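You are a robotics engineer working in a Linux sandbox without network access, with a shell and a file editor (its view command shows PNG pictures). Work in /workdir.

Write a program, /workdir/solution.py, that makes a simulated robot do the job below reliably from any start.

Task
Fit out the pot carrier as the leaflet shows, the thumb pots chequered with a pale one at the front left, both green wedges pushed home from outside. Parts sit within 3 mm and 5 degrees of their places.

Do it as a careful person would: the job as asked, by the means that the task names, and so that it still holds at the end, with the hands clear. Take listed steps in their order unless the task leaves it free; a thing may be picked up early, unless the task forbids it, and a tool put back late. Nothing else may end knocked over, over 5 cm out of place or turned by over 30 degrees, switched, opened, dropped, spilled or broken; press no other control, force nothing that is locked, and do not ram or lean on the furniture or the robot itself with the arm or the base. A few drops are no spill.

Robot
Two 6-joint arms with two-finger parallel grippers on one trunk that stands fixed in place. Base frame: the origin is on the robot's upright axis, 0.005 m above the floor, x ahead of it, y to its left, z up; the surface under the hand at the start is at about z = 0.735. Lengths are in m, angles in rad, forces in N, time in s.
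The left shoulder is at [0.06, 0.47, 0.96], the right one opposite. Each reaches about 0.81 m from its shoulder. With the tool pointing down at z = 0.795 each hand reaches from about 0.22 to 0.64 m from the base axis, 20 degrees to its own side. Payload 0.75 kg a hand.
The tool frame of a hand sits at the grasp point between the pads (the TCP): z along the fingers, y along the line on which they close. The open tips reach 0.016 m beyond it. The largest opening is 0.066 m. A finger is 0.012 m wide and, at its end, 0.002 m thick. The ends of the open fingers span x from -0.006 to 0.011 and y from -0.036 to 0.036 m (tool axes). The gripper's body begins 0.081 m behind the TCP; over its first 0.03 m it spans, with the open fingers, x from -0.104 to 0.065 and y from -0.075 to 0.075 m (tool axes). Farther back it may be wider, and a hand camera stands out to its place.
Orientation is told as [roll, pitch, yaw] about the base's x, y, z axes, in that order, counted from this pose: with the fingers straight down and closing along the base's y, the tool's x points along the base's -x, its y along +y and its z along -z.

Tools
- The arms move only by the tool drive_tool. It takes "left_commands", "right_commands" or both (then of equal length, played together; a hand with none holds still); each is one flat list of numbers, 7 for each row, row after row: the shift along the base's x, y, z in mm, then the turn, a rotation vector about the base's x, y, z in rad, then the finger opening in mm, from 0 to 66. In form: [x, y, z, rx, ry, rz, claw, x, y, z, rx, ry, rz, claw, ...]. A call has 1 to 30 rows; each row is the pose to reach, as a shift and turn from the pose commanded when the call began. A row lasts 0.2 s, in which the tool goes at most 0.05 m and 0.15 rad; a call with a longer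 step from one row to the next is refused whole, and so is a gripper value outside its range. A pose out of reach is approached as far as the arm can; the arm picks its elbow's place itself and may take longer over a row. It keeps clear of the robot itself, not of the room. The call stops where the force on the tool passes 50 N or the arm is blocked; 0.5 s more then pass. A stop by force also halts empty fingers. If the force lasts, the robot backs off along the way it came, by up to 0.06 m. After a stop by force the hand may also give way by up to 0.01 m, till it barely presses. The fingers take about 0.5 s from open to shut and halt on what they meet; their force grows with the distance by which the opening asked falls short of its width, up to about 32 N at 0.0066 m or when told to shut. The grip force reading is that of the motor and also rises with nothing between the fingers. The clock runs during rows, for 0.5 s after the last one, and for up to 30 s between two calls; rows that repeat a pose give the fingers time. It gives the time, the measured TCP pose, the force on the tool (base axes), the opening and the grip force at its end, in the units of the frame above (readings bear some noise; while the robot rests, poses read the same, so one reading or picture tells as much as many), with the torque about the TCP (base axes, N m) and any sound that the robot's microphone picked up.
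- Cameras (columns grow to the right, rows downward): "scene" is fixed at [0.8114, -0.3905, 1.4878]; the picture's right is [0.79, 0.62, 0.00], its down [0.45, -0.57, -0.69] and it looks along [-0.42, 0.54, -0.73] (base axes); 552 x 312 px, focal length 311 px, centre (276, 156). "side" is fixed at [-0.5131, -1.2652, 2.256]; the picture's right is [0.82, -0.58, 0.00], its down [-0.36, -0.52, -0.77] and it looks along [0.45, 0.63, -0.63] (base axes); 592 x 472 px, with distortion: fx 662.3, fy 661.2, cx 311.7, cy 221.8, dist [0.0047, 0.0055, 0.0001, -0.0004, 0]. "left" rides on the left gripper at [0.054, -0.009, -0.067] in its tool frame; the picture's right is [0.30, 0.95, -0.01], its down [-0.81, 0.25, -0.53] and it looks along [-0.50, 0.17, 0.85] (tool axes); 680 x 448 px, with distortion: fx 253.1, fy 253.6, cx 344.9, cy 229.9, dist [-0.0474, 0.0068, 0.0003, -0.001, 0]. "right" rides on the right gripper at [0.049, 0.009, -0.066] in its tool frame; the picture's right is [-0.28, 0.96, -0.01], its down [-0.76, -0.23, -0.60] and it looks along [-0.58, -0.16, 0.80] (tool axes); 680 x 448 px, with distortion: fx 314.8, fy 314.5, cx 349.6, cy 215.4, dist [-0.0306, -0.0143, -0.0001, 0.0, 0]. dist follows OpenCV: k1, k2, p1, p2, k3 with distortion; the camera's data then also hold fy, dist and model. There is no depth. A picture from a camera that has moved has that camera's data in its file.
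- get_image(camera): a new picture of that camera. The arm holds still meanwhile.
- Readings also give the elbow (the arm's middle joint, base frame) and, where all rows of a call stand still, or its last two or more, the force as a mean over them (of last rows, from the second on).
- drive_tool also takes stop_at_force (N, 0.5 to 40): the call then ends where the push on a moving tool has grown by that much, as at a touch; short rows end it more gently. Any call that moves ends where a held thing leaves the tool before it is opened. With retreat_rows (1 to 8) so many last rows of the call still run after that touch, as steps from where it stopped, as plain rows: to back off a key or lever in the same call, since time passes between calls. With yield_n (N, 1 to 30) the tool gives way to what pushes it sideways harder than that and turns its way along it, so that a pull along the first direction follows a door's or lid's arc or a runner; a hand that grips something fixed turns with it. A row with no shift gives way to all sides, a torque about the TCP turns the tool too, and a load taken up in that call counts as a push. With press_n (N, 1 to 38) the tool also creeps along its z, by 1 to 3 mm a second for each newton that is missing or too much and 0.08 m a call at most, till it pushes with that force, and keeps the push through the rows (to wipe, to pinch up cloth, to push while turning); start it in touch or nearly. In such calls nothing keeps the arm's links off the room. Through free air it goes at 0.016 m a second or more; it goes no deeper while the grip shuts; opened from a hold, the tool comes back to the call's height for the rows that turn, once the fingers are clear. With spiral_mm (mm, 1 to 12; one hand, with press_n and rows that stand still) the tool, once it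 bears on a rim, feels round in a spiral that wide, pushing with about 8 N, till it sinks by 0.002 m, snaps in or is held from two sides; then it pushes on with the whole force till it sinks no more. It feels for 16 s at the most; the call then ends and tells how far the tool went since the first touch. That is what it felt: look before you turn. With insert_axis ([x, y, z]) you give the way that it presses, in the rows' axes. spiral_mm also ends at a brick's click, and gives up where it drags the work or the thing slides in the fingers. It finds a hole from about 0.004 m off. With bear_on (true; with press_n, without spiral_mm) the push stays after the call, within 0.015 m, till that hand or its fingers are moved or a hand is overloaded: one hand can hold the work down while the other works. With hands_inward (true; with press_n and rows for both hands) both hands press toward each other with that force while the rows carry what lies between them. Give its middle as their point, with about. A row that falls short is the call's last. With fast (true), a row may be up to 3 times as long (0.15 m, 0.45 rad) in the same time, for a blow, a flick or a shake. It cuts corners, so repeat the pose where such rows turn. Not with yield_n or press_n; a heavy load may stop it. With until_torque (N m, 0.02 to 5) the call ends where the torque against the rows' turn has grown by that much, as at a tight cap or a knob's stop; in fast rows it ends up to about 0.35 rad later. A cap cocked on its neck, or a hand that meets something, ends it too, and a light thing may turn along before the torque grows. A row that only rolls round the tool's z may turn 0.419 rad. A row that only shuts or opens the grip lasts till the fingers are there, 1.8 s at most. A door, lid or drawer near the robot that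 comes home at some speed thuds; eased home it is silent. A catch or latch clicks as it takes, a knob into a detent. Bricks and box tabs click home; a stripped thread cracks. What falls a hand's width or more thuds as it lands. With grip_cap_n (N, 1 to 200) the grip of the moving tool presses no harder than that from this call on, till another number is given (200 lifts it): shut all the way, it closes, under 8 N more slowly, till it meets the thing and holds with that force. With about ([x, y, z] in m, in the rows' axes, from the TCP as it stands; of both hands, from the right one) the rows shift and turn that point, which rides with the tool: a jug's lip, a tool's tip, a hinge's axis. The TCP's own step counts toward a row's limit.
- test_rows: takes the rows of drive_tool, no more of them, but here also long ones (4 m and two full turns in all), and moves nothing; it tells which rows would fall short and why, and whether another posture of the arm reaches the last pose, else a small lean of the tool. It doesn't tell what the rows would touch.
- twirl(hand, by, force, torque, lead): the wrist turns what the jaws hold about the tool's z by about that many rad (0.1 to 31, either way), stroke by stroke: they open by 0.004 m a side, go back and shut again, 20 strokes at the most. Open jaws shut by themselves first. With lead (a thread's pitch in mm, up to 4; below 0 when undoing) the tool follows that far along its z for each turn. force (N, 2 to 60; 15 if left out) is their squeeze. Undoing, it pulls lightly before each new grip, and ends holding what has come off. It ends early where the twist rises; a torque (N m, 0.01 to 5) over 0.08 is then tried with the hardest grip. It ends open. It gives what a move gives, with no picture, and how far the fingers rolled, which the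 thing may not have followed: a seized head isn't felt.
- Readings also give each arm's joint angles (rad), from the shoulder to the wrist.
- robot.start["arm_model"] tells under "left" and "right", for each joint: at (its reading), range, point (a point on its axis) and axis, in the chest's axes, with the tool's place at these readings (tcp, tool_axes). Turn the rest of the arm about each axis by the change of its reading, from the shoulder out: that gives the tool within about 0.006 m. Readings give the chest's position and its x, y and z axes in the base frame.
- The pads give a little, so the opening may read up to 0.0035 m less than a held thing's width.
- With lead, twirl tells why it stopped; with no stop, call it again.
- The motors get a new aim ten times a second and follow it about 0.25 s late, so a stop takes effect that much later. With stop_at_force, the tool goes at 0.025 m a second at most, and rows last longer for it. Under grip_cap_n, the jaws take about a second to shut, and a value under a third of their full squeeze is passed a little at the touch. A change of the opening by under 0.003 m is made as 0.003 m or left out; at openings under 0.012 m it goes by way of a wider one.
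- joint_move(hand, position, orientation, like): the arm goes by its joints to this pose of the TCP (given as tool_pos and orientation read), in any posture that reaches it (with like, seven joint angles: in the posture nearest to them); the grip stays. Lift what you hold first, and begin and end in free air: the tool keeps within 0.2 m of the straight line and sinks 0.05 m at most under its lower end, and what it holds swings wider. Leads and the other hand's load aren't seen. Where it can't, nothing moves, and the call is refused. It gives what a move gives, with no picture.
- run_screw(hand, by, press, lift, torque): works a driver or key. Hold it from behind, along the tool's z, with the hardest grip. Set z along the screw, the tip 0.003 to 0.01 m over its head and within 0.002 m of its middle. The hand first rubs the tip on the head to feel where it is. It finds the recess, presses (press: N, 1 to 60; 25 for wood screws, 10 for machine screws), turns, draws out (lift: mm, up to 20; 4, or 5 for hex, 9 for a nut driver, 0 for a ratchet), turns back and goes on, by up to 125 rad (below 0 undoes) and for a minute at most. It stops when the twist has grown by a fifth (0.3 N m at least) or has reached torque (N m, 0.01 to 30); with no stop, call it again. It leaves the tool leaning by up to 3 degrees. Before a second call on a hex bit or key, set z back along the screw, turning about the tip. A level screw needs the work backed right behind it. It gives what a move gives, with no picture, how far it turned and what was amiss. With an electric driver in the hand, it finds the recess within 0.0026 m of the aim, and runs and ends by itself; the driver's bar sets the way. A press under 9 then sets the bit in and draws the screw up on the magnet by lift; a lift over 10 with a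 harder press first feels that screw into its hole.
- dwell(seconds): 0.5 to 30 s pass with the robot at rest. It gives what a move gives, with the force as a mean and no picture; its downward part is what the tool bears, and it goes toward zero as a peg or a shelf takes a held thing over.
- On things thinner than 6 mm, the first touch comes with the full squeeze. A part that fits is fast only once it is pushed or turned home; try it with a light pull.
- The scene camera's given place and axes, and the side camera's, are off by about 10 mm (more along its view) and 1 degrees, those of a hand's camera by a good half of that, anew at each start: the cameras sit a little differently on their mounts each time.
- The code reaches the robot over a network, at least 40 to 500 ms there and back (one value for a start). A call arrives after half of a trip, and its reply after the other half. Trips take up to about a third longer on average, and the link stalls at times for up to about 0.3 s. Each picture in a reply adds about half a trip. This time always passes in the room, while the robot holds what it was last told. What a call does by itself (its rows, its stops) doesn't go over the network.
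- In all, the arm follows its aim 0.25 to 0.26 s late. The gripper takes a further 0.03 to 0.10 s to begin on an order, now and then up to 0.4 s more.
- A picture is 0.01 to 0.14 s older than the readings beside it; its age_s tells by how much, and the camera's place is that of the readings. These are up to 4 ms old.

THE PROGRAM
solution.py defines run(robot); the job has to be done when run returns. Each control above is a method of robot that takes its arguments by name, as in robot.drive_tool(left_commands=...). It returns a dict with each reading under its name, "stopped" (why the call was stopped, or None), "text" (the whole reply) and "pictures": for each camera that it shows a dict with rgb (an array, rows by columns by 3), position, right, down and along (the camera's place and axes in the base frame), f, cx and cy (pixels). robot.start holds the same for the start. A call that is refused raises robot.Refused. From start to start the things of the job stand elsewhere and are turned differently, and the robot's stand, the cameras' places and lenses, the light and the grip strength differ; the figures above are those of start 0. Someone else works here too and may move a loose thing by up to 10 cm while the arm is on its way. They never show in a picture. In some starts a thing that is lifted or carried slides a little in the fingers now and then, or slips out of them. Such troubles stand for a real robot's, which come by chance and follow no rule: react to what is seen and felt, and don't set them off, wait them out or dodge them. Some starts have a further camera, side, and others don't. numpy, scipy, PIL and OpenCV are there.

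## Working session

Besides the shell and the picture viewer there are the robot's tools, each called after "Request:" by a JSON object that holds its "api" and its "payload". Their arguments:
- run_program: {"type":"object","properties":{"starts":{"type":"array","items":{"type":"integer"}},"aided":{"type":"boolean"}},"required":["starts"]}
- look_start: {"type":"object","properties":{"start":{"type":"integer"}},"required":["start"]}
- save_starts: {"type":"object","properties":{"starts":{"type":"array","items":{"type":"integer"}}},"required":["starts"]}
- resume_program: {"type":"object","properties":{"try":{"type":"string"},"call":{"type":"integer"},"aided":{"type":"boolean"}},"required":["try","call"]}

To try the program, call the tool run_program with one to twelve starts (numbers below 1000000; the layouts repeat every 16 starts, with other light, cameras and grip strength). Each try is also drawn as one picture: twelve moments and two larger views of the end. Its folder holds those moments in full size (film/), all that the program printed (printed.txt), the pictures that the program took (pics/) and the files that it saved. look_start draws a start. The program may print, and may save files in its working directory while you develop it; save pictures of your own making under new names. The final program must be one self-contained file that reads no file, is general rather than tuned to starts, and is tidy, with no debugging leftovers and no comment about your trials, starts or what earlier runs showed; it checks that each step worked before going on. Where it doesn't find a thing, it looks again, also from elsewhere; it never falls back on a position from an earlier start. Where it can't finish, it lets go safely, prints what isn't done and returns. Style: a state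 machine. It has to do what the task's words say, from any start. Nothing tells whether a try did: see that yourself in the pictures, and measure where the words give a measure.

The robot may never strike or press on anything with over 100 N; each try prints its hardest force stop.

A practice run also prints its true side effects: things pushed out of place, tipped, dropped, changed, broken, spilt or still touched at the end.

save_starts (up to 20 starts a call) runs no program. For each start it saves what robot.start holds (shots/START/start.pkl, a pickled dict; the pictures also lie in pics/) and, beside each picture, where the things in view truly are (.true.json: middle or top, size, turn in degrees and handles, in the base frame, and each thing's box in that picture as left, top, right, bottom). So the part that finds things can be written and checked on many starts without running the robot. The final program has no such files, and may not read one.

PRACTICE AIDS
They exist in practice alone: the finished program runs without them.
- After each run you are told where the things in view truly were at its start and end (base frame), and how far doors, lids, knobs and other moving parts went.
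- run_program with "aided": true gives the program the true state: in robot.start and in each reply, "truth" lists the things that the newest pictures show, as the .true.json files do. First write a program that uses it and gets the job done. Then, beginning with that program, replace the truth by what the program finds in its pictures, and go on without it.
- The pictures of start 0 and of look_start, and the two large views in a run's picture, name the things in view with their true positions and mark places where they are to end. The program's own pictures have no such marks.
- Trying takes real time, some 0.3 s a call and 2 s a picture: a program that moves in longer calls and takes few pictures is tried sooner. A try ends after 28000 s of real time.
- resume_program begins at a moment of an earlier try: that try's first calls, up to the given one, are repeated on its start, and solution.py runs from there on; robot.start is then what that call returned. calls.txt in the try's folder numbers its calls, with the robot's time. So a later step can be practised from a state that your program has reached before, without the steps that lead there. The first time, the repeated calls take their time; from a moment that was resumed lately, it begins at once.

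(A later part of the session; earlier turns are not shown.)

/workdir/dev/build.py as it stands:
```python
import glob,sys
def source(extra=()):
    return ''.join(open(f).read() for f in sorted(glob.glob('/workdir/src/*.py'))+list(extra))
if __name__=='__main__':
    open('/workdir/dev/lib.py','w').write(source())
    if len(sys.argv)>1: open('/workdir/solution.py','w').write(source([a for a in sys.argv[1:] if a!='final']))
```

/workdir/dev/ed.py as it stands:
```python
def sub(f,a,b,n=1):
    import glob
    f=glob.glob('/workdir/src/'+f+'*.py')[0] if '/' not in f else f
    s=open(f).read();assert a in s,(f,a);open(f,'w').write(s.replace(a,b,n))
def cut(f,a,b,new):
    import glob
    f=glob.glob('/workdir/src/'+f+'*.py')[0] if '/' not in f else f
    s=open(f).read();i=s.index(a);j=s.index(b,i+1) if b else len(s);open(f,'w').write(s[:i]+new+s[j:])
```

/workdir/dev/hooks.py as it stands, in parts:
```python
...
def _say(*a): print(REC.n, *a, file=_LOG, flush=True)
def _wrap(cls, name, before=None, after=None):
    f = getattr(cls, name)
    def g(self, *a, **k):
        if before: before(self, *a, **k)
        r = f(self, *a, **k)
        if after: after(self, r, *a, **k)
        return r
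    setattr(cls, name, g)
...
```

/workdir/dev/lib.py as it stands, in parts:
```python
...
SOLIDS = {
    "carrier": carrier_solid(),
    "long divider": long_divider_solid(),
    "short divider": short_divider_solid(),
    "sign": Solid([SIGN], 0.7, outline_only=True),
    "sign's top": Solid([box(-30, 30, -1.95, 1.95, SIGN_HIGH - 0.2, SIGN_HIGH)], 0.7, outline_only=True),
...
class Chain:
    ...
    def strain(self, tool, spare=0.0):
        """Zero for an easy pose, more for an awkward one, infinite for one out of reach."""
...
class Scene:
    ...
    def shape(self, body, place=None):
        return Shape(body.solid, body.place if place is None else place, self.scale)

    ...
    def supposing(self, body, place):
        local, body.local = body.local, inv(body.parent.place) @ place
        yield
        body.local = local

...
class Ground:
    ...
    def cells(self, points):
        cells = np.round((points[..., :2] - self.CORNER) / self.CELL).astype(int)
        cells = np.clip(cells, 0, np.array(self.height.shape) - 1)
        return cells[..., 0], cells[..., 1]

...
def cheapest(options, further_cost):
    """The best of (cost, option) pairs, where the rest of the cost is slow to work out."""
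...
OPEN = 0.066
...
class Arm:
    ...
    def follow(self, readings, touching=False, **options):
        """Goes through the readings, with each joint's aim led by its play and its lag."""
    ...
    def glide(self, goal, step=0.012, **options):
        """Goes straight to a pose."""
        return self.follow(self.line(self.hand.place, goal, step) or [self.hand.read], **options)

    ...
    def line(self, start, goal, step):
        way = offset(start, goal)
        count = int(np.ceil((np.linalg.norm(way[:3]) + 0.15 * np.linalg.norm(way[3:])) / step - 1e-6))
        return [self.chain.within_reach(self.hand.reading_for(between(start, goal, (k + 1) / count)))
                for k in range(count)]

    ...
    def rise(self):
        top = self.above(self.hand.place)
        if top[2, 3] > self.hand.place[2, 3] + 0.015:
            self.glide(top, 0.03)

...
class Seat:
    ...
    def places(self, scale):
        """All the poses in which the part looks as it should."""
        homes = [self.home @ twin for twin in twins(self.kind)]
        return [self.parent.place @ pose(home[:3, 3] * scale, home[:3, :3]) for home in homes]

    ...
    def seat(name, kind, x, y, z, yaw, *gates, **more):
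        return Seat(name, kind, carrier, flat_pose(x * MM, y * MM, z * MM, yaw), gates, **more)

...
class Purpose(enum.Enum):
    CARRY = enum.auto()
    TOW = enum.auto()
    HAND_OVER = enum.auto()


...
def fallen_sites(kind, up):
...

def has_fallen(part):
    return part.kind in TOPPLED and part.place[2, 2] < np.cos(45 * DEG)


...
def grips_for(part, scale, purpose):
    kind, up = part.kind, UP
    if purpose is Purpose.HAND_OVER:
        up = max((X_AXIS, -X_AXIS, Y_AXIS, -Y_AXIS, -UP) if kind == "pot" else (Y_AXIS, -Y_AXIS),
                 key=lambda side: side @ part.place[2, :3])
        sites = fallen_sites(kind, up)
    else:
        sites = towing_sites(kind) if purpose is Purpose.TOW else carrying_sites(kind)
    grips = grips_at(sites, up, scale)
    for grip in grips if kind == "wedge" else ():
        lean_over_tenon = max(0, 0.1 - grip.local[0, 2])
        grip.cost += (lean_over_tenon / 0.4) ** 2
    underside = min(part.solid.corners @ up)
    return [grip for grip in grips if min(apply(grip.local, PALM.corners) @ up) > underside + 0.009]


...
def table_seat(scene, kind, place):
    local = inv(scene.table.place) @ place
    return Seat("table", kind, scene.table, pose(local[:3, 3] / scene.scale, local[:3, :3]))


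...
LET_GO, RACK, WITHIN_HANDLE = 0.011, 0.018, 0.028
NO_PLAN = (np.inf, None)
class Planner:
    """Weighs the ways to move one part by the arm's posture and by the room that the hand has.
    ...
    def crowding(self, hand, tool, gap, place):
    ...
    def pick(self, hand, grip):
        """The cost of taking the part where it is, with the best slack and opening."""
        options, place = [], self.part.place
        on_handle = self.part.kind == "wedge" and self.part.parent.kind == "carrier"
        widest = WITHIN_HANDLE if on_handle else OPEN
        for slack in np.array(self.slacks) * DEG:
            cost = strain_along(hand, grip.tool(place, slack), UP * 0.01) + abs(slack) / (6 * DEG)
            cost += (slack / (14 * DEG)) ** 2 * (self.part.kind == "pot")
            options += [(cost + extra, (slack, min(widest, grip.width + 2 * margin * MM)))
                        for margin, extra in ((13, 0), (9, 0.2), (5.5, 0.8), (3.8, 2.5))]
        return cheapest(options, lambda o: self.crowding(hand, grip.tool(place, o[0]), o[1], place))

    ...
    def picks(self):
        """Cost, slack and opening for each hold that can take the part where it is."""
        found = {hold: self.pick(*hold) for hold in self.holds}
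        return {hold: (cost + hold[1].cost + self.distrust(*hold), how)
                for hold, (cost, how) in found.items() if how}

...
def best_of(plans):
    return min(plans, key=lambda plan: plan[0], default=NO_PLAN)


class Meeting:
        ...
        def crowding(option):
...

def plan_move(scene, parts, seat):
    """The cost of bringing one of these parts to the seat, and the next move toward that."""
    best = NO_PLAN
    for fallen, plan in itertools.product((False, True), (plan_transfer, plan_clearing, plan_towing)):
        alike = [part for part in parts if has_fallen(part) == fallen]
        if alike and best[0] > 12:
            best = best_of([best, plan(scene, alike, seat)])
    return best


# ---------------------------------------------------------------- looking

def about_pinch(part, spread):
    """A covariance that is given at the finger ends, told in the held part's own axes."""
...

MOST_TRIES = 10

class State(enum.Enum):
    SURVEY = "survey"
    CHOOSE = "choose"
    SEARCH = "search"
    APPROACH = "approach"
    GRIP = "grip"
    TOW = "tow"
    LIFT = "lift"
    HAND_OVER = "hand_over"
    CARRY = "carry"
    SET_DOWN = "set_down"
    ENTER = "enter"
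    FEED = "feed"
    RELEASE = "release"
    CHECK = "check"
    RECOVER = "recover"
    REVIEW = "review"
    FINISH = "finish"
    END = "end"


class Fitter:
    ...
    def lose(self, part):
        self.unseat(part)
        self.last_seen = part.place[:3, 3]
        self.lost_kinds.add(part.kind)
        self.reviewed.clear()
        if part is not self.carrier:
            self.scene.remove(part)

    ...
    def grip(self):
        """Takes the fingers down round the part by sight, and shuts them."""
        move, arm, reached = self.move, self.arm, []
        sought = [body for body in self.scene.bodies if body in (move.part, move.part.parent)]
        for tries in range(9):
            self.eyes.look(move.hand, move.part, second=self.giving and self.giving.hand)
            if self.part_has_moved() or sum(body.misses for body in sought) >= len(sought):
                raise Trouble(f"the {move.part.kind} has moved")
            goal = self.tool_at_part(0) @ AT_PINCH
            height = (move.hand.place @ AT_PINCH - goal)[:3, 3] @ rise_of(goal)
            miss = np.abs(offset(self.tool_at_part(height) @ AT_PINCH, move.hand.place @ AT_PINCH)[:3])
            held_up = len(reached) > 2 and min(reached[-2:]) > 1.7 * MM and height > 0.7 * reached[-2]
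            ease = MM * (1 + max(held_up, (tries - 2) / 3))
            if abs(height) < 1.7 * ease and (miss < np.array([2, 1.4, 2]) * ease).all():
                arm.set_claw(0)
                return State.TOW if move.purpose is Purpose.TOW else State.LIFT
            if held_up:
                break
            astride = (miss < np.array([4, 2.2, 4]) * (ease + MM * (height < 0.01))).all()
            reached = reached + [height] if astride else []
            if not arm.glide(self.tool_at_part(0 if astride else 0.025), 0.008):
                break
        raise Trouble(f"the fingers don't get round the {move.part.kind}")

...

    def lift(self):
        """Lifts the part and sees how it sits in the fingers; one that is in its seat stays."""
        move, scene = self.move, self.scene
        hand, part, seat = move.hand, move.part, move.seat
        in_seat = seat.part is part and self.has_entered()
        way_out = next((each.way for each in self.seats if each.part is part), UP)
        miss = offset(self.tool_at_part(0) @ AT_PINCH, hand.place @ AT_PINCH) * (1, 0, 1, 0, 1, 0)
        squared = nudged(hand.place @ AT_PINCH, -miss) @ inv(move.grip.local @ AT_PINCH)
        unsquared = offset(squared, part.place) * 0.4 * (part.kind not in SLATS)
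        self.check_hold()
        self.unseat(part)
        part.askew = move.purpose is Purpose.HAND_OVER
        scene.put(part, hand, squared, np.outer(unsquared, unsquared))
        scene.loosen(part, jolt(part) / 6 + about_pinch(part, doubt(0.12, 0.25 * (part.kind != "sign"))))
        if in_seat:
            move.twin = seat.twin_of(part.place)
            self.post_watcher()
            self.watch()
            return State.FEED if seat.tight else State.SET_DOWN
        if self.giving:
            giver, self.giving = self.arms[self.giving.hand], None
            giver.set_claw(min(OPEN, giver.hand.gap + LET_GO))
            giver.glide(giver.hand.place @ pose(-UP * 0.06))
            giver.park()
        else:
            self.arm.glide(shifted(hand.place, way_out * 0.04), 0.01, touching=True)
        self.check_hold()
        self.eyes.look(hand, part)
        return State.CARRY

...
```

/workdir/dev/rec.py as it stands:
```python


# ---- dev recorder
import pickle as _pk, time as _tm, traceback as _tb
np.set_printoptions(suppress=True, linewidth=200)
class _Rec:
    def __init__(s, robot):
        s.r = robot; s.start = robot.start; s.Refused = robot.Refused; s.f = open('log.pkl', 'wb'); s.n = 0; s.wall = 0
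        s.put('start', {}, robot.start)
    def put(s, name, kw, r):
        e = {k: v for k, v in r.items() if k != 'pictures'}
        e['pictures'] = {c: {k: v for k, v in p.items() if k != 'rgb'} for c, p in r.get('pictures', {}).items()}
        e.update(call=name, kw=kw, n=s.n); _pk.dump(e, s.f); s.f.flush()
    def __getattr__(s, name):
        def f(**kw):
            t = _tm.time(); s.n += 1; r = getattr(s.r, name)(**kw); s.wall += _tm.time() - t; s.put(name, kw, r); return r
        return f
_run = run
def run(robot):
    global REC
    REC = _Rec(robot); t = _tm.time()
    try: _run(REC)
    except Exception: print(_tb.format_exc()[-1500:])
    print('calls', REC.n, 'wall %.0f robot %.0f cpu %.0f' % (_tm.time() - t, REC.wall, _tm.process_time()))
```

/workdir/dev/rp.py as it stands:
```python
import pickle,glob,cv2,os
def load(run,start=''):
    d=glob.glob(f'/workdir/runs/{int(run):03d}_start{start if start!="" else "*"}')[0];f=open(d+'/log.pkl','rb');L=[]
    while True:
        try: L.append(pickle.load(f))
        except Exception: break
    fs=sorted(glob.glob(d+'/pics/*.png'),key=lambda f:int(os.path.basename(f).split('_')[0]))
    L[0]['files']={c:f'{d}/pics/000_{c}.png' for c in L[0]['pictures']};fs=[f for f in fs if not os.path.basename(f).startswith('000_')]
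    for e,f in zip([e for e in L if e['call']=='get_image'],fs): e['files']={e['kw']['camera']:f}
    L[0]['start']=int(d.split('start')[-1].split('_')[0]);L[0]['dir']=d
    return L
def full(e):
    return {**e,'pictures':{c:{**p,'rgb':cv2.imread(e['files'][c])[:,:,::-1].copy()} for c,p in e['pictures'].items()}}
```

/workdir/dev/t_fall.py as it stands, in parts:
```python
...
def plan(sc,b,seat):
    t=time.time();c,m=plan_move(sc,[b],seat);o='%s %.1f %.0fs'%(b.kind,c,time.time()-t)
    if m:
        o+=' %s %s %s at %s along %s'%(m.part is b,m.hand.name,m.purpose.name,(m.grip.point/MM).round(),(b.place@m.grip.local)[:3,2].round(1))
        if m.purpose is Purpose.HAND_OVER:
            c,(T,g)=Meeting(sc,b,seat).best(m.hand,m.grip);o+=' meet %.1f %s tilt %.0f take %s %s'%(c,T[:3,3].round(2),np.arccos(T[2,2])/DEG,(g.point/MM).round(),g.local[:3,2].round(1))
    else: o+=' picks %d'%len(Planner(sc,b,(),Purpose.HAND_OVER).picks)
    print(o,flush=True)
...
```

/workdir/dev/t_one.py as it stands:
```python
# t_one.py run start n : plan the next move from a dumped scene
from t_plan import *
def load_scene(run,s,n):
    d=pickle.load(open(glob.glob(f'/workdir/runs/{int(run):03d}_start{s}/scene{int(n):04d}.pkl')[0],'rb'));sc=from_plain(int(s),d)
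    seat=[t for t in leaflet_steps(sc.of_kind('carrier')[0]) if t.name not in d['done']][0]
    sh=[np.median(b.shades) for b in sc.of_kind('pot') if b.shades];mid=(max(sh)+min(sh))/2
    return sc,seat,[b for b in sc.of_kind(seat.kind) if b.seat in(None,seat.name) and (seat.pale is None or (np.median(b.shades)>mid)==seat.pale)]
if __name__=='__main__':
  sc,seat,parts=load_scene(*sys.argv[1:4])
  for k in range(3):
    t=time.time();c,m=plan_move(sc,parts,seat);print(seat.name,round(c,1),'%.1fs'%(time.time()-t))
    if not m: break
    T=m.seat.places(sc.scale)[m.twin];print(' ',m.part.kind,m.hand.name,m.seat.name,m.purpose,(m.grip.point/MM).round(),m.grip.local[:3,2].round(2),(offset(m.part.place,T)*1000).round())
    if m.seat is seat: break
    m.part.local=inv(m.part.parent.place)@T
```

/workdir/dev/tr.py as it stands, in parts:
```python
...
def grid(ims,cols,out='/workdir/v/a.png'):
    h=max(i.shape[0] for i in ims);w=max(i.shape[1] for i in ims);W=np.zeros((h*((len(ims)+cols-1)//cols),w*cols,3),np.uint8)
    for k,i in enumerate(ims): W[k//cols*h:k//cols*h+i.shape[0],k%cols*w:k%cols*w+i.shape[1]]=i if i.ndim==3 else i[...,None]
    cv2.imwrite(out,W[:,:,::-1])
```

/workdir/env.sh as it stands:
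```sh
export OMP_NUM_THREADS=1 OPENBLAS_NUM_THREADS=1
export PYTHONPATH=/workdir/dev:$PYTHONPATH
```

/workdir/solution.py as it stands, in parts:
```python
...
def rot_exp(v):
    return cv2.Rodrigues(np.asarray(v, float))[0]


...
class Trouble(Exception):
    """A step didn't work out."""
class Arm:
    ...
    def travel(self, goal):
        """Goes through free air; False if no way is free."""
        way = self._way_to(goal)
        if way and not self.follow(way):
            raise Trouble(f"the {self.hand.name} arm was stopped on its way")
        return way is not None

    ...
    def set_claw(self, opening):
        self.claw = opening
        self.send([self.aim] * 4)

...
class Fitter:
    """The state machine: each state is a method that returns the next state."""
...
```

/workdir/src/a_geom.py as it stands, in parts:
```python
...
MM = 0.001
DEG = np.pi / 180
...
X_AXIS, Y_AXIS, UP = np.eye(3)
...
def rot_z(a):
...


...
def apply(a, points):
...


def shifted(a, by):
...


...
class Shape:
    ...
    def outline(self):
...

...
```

```bash
cd /workdir && . env.sh && cp -r src dev/src_run031 && python3 - <<'E'
import sys; sys.path.insert(0,'dev')
from ed import *
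sub('g_','''    TOW = enum.auto()
''','''    TOW = enum.auto()
    SLIDE = enum.auto()
''')
sub('g_','''def has_fallen(part):''','''def pressing_sites(kind, up):
    """Spots just over a fallen part, for fingers that are shut."""
    middle, half = SOLIDS[kind].middle / MM, (SOLIDS[kind].high - SOLIDS[kind].middle) / MM
    return [(middle + up * (half + 4) + X_AXIS * half * share, across, 0, (2 * share) ** 2)
            for share in ((0,) if kind == "pot" else (-0.6, -0.25, 0.25, 0.6))
            for across in np.eye(3) if not across @ up]


def has_fallen(part):''')
sub('g_','''    if purpose is Purpose.HAND_OVER:
        up = max(''','''    if purpose in (Purpose.HAND_OVER, Purpose.SLIDE):
        up = max(''')
sub('g_','''        sites = fallen_sites(kind, up)
''','''        sites = pressing_sites(kind, up) if purpose is Purpose.SLIDE else fallen_sites(kind, up)
''')
sub('g_','''        widest = WITHIN_HANDLE if on_handle else OPEN
''','''        widest = 0 if self.purpose is Purpose.SLIDE else WITHIN_HANDLE if on_handle else OPEN
''')
sub('g_','''def plan_move(scene, parts, seat):''','''def plan_slide(scene, part):
    """The cost of sliding a fallen part over bare table to where it can be gripped, and the move."""
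    planner, ground, solid = Planner(scene, part, purpose=Purpose.SLIDE), scene.ground, part.solid
    room, options = ground.room(planner.others), []
    random = np.random.default_rng(part.sightings)
    core = apply(part.place, random.uniform(-1, 1, (200, 3)) * np.maximum(
        0, solid.high - solid.middle - 0.006) + solid.middle)
    for far, turn in itertools.product((0.015, 0.04, 0.08, 0.13), np.arange(0, 360, 10) * DEG):
        way = rot_z(turn)[:, 0] * far
        rooms = room[ground.cells(core + np.linspace(0, way, 12)[:, None])]
        cost = (1500 * far * np.mean(rooms == 0) + np.mean((0.08 / (rooms[-1] + 0.01)) ** 2)
                + 15 * far + random.uniform(0, 1.5))
        options.append((cost, shifted(part.place, way)))

    def best_hold(place):
        costs = [(cost + hand.chain.strain(place @ grip.local), (hand, grip))
                 for (hand, grip), (cost, _) in planner.picks.items()]
        return cheapest(costs, lambda hold: planner.crowding(hold[0], place @ hold[1].local, 0, place))

    def further_cost(place):
        with scene.supposing(part, place):
            picker = Planner(scene, part, purpose=Purpose.HAND_OVER)
            picker.holds = picker.holds[::4]
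            picking = min(best_of(picker.picks.values())[0], 30)
        return picking / 2 + best_hold(place)[0] / 4

    cost, place = cheapest(options, further_cost) if planner.picks else NO_PLAN
    if place is None:
        return NO_PLAN
    return cost, planner.move(best_hold(place)[1], table_seat(scene, part.kind, place))


def plan_move(scene, parts, seat):''')
sub('g_','''            best = best_of([best, plan(scene, alike, seat)])
    return best
''','''            best = best_of([best, plan(scene, alike, seat)])
    cost, move = best
    hemmed_in = [part for part in parts
                 if has_fallen(part) and (cost > 30 or (part is move.part and part.failed_holds))]
    slide = best_of(plan_slide(scene, part) for part in hemmed_in)
    return slide if slide[1] else best
''')
sub('i_','''    TOW = "tow"
''','''    TOW = "tow"
    SLIDE = "slide"
''')
sub('i_','MOST_TRIES = 10','MOST_TRIES = 14')
sub('i_','''                return State.TOW if move.purpose is Purpose.TOW else State.LIFT
''','''                return {Purpose.TOW: State.TOW, Purpose.SLIDE: State.SLIDE}.get(move.purpose, State.LIFT)
''')
sub('i_','''    def lift(self):''','''    def slide(self):
        """Presses the finger ends on a fallen part and draws it into the open, to be sought anew."""
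        move, arm = self.move, self.arm
        way = (move.seat.places(self.scene.scale)[0] - move.start)[:3, 3]
        arm.glide(shifted(move.hand.place, -UP * 0.009), 0.004, touching=True)
        pressed = shifted(move.hand.place, -UP * 0.005)
        arm.follow(arm.line(pressed, shifted(pressed, way), 0.004), touching=True, stop_at_force=30)
        self.lose(move.part)
        self.last_seen = move.hand.place[:3, 3]
        arm.rise()
        return State.CHOOSE

    def lift(self):''')
E
python3 dev/build.py; cd dev; cat t_plan.py | head -30; for a in "21 73 650" "22 85 132" "21 75 620" "25 98 43" "21 68 405"; do echo "== $a"; timeout 250 python3 t_one.py $a 2>&1 | tail -6; done
```

```text
from tr import *
import os
Body.failed_holds=[]
def from_plain(s,d):
    sc=Scene(pickle.load(open(f'/workdir/shots/{s%16}/start.pkl','rb')));sc.scale=d['scale'];sc.table.local=d['table'];g=sc.ground;g.height=d['ground']['height'].astype(float);g.wall=d['ground']['wall'];g.seen_past=d['ground']['seen_past']
    for k,T,par,sh,seat in d['bodies']: b=sc.add(k,T,doubt(1,1),sc.of_kind(par)[0] if sc.of_kind(par) else None);b.shades=sh;b.seat=seat
    for n,h in d['hands'].items(): H=sc.hands[n];H.errors=h['errors'];H.gap=h['gap'];H.camera.local=h['mount'];H.table_hue=h['hue'];sc.set_reading(H,h['read'])
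    return sc
def scene_for(s):
    if os.path.exists(f'/workdir/scenes/plain{s}.pkl'): return from_plain(s,pickle.load(open(f'/workdir/scenes/plain{s}.pkl','rb')))
    sc=Scene(pickle.load(open(f'/workdir/shots/{s}/start.pkl','rb')))
    if os.path.exists(f'/workdir/scenes/scene{s}.pkl'):
        H=sc.hands;sc=pickle.load(open(f'/workdir/scenes/scene{s}.pkl','rb'));sc.trunk=Shape(TRUNK,pose((0,0,.96)));sc.ground.find_wall()
        for n in H: sc.hands[n].chain=H[n].chain
        for b in sc.bodies: sc.ground.account_for(sc.shape(b),.02*(b.kind in SLATS))
        return sc
    TL,sc.scale=truth(s);sc.table.local[2,3]=[t for t in TL if t[0]=='carrier'][0][1][2,3]
    for k,T,n in TL:
        if T[2,3]<sc.table_z+.002: T[2,3]=sc.table_z
        sc.add(k,T,doubt(1,1)).shades=[float(n[0]=='p')]
    g=sc.ground;g.wall[3]=-.64;g.height[(g.spots[...,0]>.2)&(g.spots[...,1]<.64)&(g.spots[...,1]>-.3)]=0
    return sc
if __name__=='__main__':
  for s in map(int,sys.argv[1:]):
    sc=scene_for(s);C=sc.of_kind('carrier')[0];t=time.time();o='';sh=[np.median(b.shades) for b in sc.of_kind('pot')];mid=(max(sh)+min(sh))/2
    for seat in leaflet_steps(C):
        parts=[b for b in sc.of_kind(seat.kind) if b.parent is not C and (seat.pale is None or seat.pale==(np.median(b.shades)>mid))]
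        o+=' '+seat.kind[:2]+':'
        if not parts: parts=[sc.add(seat.kind,flat_pose(.26,.3,sc.table_z,0),doubt(1,1))];o+='?'
        for k in range(5):
== 21 73 650
long divider 4.8 4.7s
  long divider left long divider Purpose.HAND_OVER [-19.   3.  14.] [-0.17 -0.98  0.  ] [  242.     3.   -64. -1487.   640.   634.]
== 22 85 132
left short divider 4.6 51.7s
  short divider left left short divider Purpose.HAND_OVER [22.  3. 15.] [ 0.17 -0.98  0.  ] [ -278.     3.    45. -1171. -1296. -1270.]
== 21 75 620
long divider inf 40.1s
== 25 98 43
long divider 0.2 0.3s
  long divider left long divider Purpose.CARRY [20.  0. 19.] [ 0.  0. -1.] [ -48.  202.    5.   10.    4. 1193.]
== 21 68 405
long divider 22.1 26.0s
  long divider left table Purpose.SLIDE [29. 14. 14.] [ 0.   -0.77  0.64] [-30.  -1.  27.   0.   0.   0.]
long divider 19.7 27.7s
  long divider left table Purpose.SLIDE [29. 14. 14.] [ 0.   -0.77  0.64] [-15.  -0.   1.   0.   0.   0.]
long divider 19.6 27.2s
  long divider left table Purpose.SLIDE [29. 14. 14.] [ 0.   -0.77  0.64] [-15.  -0.   1.   0.   0.   0.]
```

```bash
cd /workdir/dev && . ../env.sh && cat > t_slide.py <<'E'
# t_slide.py run,start,n ... : map with the planned slide -> v/a.png
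from t_one import *
ims=[]
for a in sys.argv[1:]:
    sc,seat,_=load_scene(*a.split(','));part=[b for b in sc.bodies if has_fallen(b)][0];t=time.time();c,m=plan_slide(sc,part)
    print(a,part.kind,'mid',apply(part.place,part.solid.middle).round(3)-UP*sc.table_z,'up',part.place[2,:3].round(2),'wall',sc.ground.wall.round(2),'cost %.1f %.0fs'%(c,time.time()-t),'picks',len(Planner(sc,part,purpose=Purpose.SLIDE).picks),len(Planner(sc,part,purpose=Purpose.HAND_OVER).picks))
    g=sc.ground;im=cv2.resize(np.uint8(np.where(g.height==0,255,170-g.height*500)),None,fx=7,fy=7,interpolation=0);im=cv2.cvtColor(im,8)
    def dr(s,col):
        for p in s.outline(): cv2.circle(im,tuple(((p[:2]-g.CORNER)*700+3.5).astype(int)[::-1].tolist()),1,col,-1)
    for b in sc.bodies: dr(sc.shape(b),(0,0,255) if b is part else (255,0,0))
    if m: dr(sc.shape(part,m.seat.places(sc.scale)[0]),(0,160,0))
    ims.append(im[120:560,480:920])
grid(ims,3)
E
python3 t_slide.py 21,75,620 21,68,405 25,98,43
```

```text
21,75,620 short divider mid [0.436      0.443      0.01871199] up [-0.    1.    0.01] wall [-0.11  0.99  0.   -0.66] cost 15.2 1s picks 33 15
21,68,405 long divider mid [0.583      0.577      0.00363405] up [-0.    1.    0.04] wall [ 0.06  1.    0.   -0.67] cost 22.1 3s picks 25 0
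25,98,43 sign mid [0.316      0.461      0.01266523] up [0.01 0.79 0.61] wall [ 0.12  0.99  0.   -0.74] cost 9.2 2s picks 41 24
```

View /workdir/v/a.png

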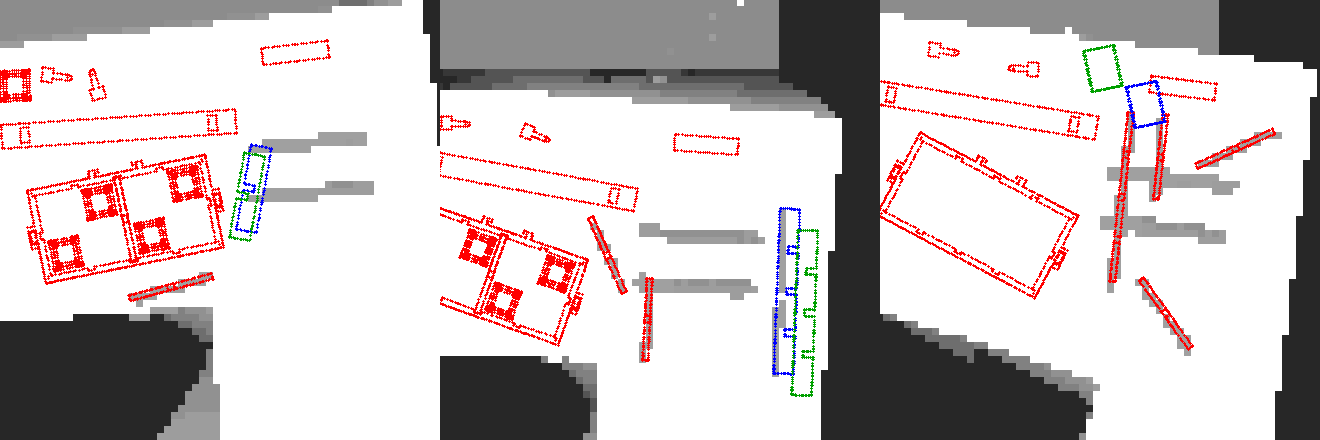

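```bash
cd /workdir && . env.sh && python3 - <<'E'
import sys; sys.path.insert(0,'dev')
from ed import *
cut('g_','def plan_slide(scene, part):','def plan_move(scene, parts, seat):','''def plan_slide(scene, part):
    """A way of one or two legs over bare table to where a fallen part can be gripped.

    Gives its cost, and the move that slides the part along the first leg.
    """
    planner, ground, solid = Planner(scene, part, purpose=Purpose.SLIDE), scene.ground, part.solid
    room, random, options = ground.room(planner.others), np.random.default_rng(part.sightings), []
    core = apply(part.place, solid.middle + random.uniform(-1, 1, (200, 3))
                 * np.maximum(0, solid.high - solid.middle - 0.005))
    legs = [rot_z(turn * DEG)[:, 0] * far for far in (0.015, 0.03, 0.06, 0.1, 0.15)
            for turn in range(0, 360, 10)]
    for first, second in [(leg, np.zeros(3)) for leg in legs] + list(random.choice(legs, (3000, 2))):
        cost = random.uniform(0, 1.5) + 3 * second.any()
        for start, leg in ((0, first), (first, second)):
            rooms = room[ground.cells(core + start + np.linspace(0, leg, 12)[:, None])]
            cost += np.linalg.norm(leg) * (15 + 2000 * np.mean(rooms == 0))
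        options.append((cost + np.mean((0.08 / (rooms[-1] + 0.01)) ** 2),
                        (shifted(part.place, first), shifted(part.place, first + second))))

    def best_hold(place):
        costs = [(cost + hand.chain.strain(place @ grip.local), (hand, grip))
                 for (hand, grip), (cost, _) in planner.picks.items()]
        return cheapest(costs, lambda hold: planner.crowding(hold[0], place @ hold[1].local, 0, place))

    def further_cost(stops):
        with scene.supposing(part, stops[1]):
            picker = Planner(scene, part, purpose=Purpose.HAND_OVER)
            picker.holds = picker.holds[::4]
            picking = min(best_of(picker.picks.values())[0], 60)
        return picking / 2 + best_hold(stops[0])[0] / 4

    cost, stops = cheapest(options, further_cost) if planner.picks else NO_PLAN
    if stops is None:
        return NO_PLAN
    return cost, planner.move(best_hold(stops[0])[1], table_seat(scene, part.kind, stops[0]))


''')
E
grep -c "^def plan_move" src/g_plan.py; python3 dev/build.py; cd dev; python3 t_slide.py 21,75,620 21,68,405 25,98,43; timeout 400 python3 t_one.py 21 68 405
```

```text
1
21,75,620 short divider mid [0.436      0.443      0.01871199] up [-0.    1.    0.01] wall [-0.11  0.99  0.   -0.66] cost 14.7 2s picks 33 15
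21,68,405 long divider mid [0.583      0.577      0.00363405] up [-0.    1.    0.04] wall [ 0.06  1.    0.   -0.67] cost 32.4 24s picks 25 0
25,98,43 sign mid [0.316      0.461      0.01266523] up [0.01 0.79 0.61] wall [ 0.12  0.99  0.   -0.74] cost 9.7 2s picks 41 24
long divider 32.4 47.5s
  long divider left table Purpose.SLIDE [-29.  13.  14.] [ 0.   -0.94  0.34] [  4.   1. -30.   0.   0.   0.]
long divider 5.0 4.2s
  long divider left long divider Purpose.HAND_OVER [-19.   2.  14.] [ 0. -1.  0.] [    5.    21.  -379. -1302.   958.  1006.]
```

```bash
cd /workdir && . env.sh && python3 - <<'E'
import sys; sys.path.insert(0,'dev')
from ed import *
sub('g_','def plan_slide(scene, part):','def plan_slide(scene, part, tries):')
sub('g_','''    Gives its cost, and the move that slides the part along the first leg.
''','''    Gives its cost, and the move that slides the part along the first leg. The more tries there
    have been, the more is left to chance.
''')
sub('g_','np.random.default_rng(part.sightings), []','np.random.default_rng(tries), []')
sub('g_','cost = random.uniform(0, 1.5) + 3 * second.any()','cost = random.uniform(0, 1 + tries ** 2 / 3) + 3 * second.any()')
sub('g_','plan_slide(scene, part) for part','plan_slide(scene, part, seat.tries) for part')
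E
sed -i 's/plan_slide(sc,part)/plan_slide(sc,part,1)/' dev/t_slide.py; python3 dev/build.py; cat dev/x_drop.py dev/skip.py; cd dev; python3 - <<'E'
import rp,numpy as np
for r,s in ((19,51),(22,85),(24,98),(24,99),(30,118),(30,122)):
    L=[e for e in rp.load(r,s) if e['call']=='drive_tool']
    for a,e in zip(L,L[1:]):
        if e['stopped'] and 'left the' in e['stopped']:
            h=[k for k in e['kw'] if 'commands' in k][0][:-9];print(r,s,h,a[h+'_tool_pos'],e[h+'_tool_pos'])
E
```

```text
# ---- dev: drop each part once on its way
_steps = leaflet_steps
def leaflet_steps(c):
    s = _steps(c); s[5].dropped = s[6].dropped = True; return [s[k] for k in (0, 1, 4, 5, 6, 7, 8)]
_carry = Fitter.carry
def _carry2(s):
    m = s.move
    if m.seat is not s.seat or hasattr(s.seat, 'dropped'): return _carry(s)
    s.seat.dropped = True
    rnd = np.random.default_rng(int(abs(m.hand.q[0]) * 1e6))
    way = s.arm._way_to(s.arm.above(s.tool_for(m.seat.entry + 0.018)))
    if not way: return _carry(s)
    s.arm.follow(way[:1 + int(len(way) * rnd.uniform(0, 0.5))])
    _say('NOTE drop', m.part.kind, m.part.place[:3, 3].round(3))
    s.arm.set_claw(OPEN); s.arm.set_claw(0)
    raise Trouble('dropped')
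Fitter.carry = _carry2

# ---- dev: skip seats that fail, to learn about the later steps
_choose = Fitter.choose
def _choose2(s):
    s.troubles = 0
    while True:
        seat = next((t for t in s.seats if t not in s.done), None)
        if seat is None: return _choose(s)
        seat.visits = getattr(seat, 'visits', 0) + 1
        r = _choose(s) if seat.visits < 9 and seat.tries < 6 else State.FINISH
        if r is not State.FINISH: return r
        _say('NOTE skip', seat.name); print('skip', seat.name); s.seats.remove(seat); s.searches = 0
        if seat.kind == 'handle': return State.FINISH
        COUNTS[seat.kind] = len(s.scene.of_kind(seat.kind))
Fitter.choose = _choose2
19 51 left [0.2771, 0.001, 0.837] [0.3558, 0.0165, 1.0059]
22 85 left [0.5214, 0.5151, 0.8131] [0.5225, 0.5154, 0.9452]
24 98 left [0.4133, 0.2435, 1.0041] [0.3363, 0.4682, 1.0135]
24 99 left [0.5972, 0.4836, 0.8053] [0.5978, 0.4425, 0.9783]
24 99 left [0.601, 0.4796, 0.7662] [0.6012, 0.4801, 0.8048]
24 99 left [0.2983, 0.4773, 0.9758] [0.3089, 0.478, 0.9126]
30 118 left [0.5463, 0.397, 0.8153] [0.5472, 0.3967, 0.9332]
30 122 left [0.3256, 0.1592, 0.804] [0.3278, 0.159, 0.9634]
```

```bash
cd /workdir && . env.sh && cat > dev/x_drop2.py <<'E'


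# ---- dev: drop each part once while rising; force a slide for some
_steps = leaflet_steps
def leaflet_steps(c):
    s = _steps(c); s[2].slid = s[6].slid = True; return [s[k] for k in (0, 1, 2, 4, 5, 6)]
_carry = Fitter.carry
def _carry2(s):
    m = s.move
    if m.part.kind != s.seat.kind or hasattr(s.seat, 'dropped'): return _carry(s)
    s.seat.dropped = True
    rnd = np.random.default_rng(int(abs(m.hand.q[0]) * 1e6))
    t = shifted(m.hand.place, rnd.uniform((-.02, -.02, .02), (.02, .02, .09))); t[:3, :3] = rot_exp(rnd.normal(0, .12, 3)) @ t[:3, :3]
    s.arm.travel(t)
    _say('NOTE drop', m.part.kind, m.part.place[:3, 3].round(3))
    s.arm.set_claw(OPEN); s.arm.set_claw(0)
    raise Trouble('dropped')
Fitter.carry = _carry2
_pm = plan_move
def plan_move(scene, parts, seat):
    f = [p for p in parts if has_fallen(p)]
    if f and not hasattr(seat, 'slid'):
        seat.slid = True; r = plan_slide(scene, f[0], 4)
        if r[1]: return r
    return _pm(scene, f or parts, seat)
_wrap(Fitter, 'slide', before=lambda s: _say('NOTE slide', s.move.part.kind, apply(s.move.start, s.move.part.solid.middle).round(3), 'by', ((s.move.seat.places(s.scene.scale)[0] - s.move.start)[:2, 3] / MM).round()))
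_wrap(Eyes, 'find_missing', after=lambda s, r, *a: [_say('NOTE fallen', b.kind, apply(b.place, b.solid.middle).round(3)) for b in s.scene.bodies if has_fallen(b)])
_print = print
def print(*a, **k):
    if k or not str(a[0]).startswith(('carry: dropped', 'recover: the')): _print(*a, **k)
E
sed -i 's/seat.visits < 9 and seat.tries < 6/seat.visits < 22 and seat.tries < 11/' dev/skip.py; python3 dev/build.py dev/hooks.py dev/skip.py dev/x_drop2.py dev/rec.py
```

```text
(no output)
```

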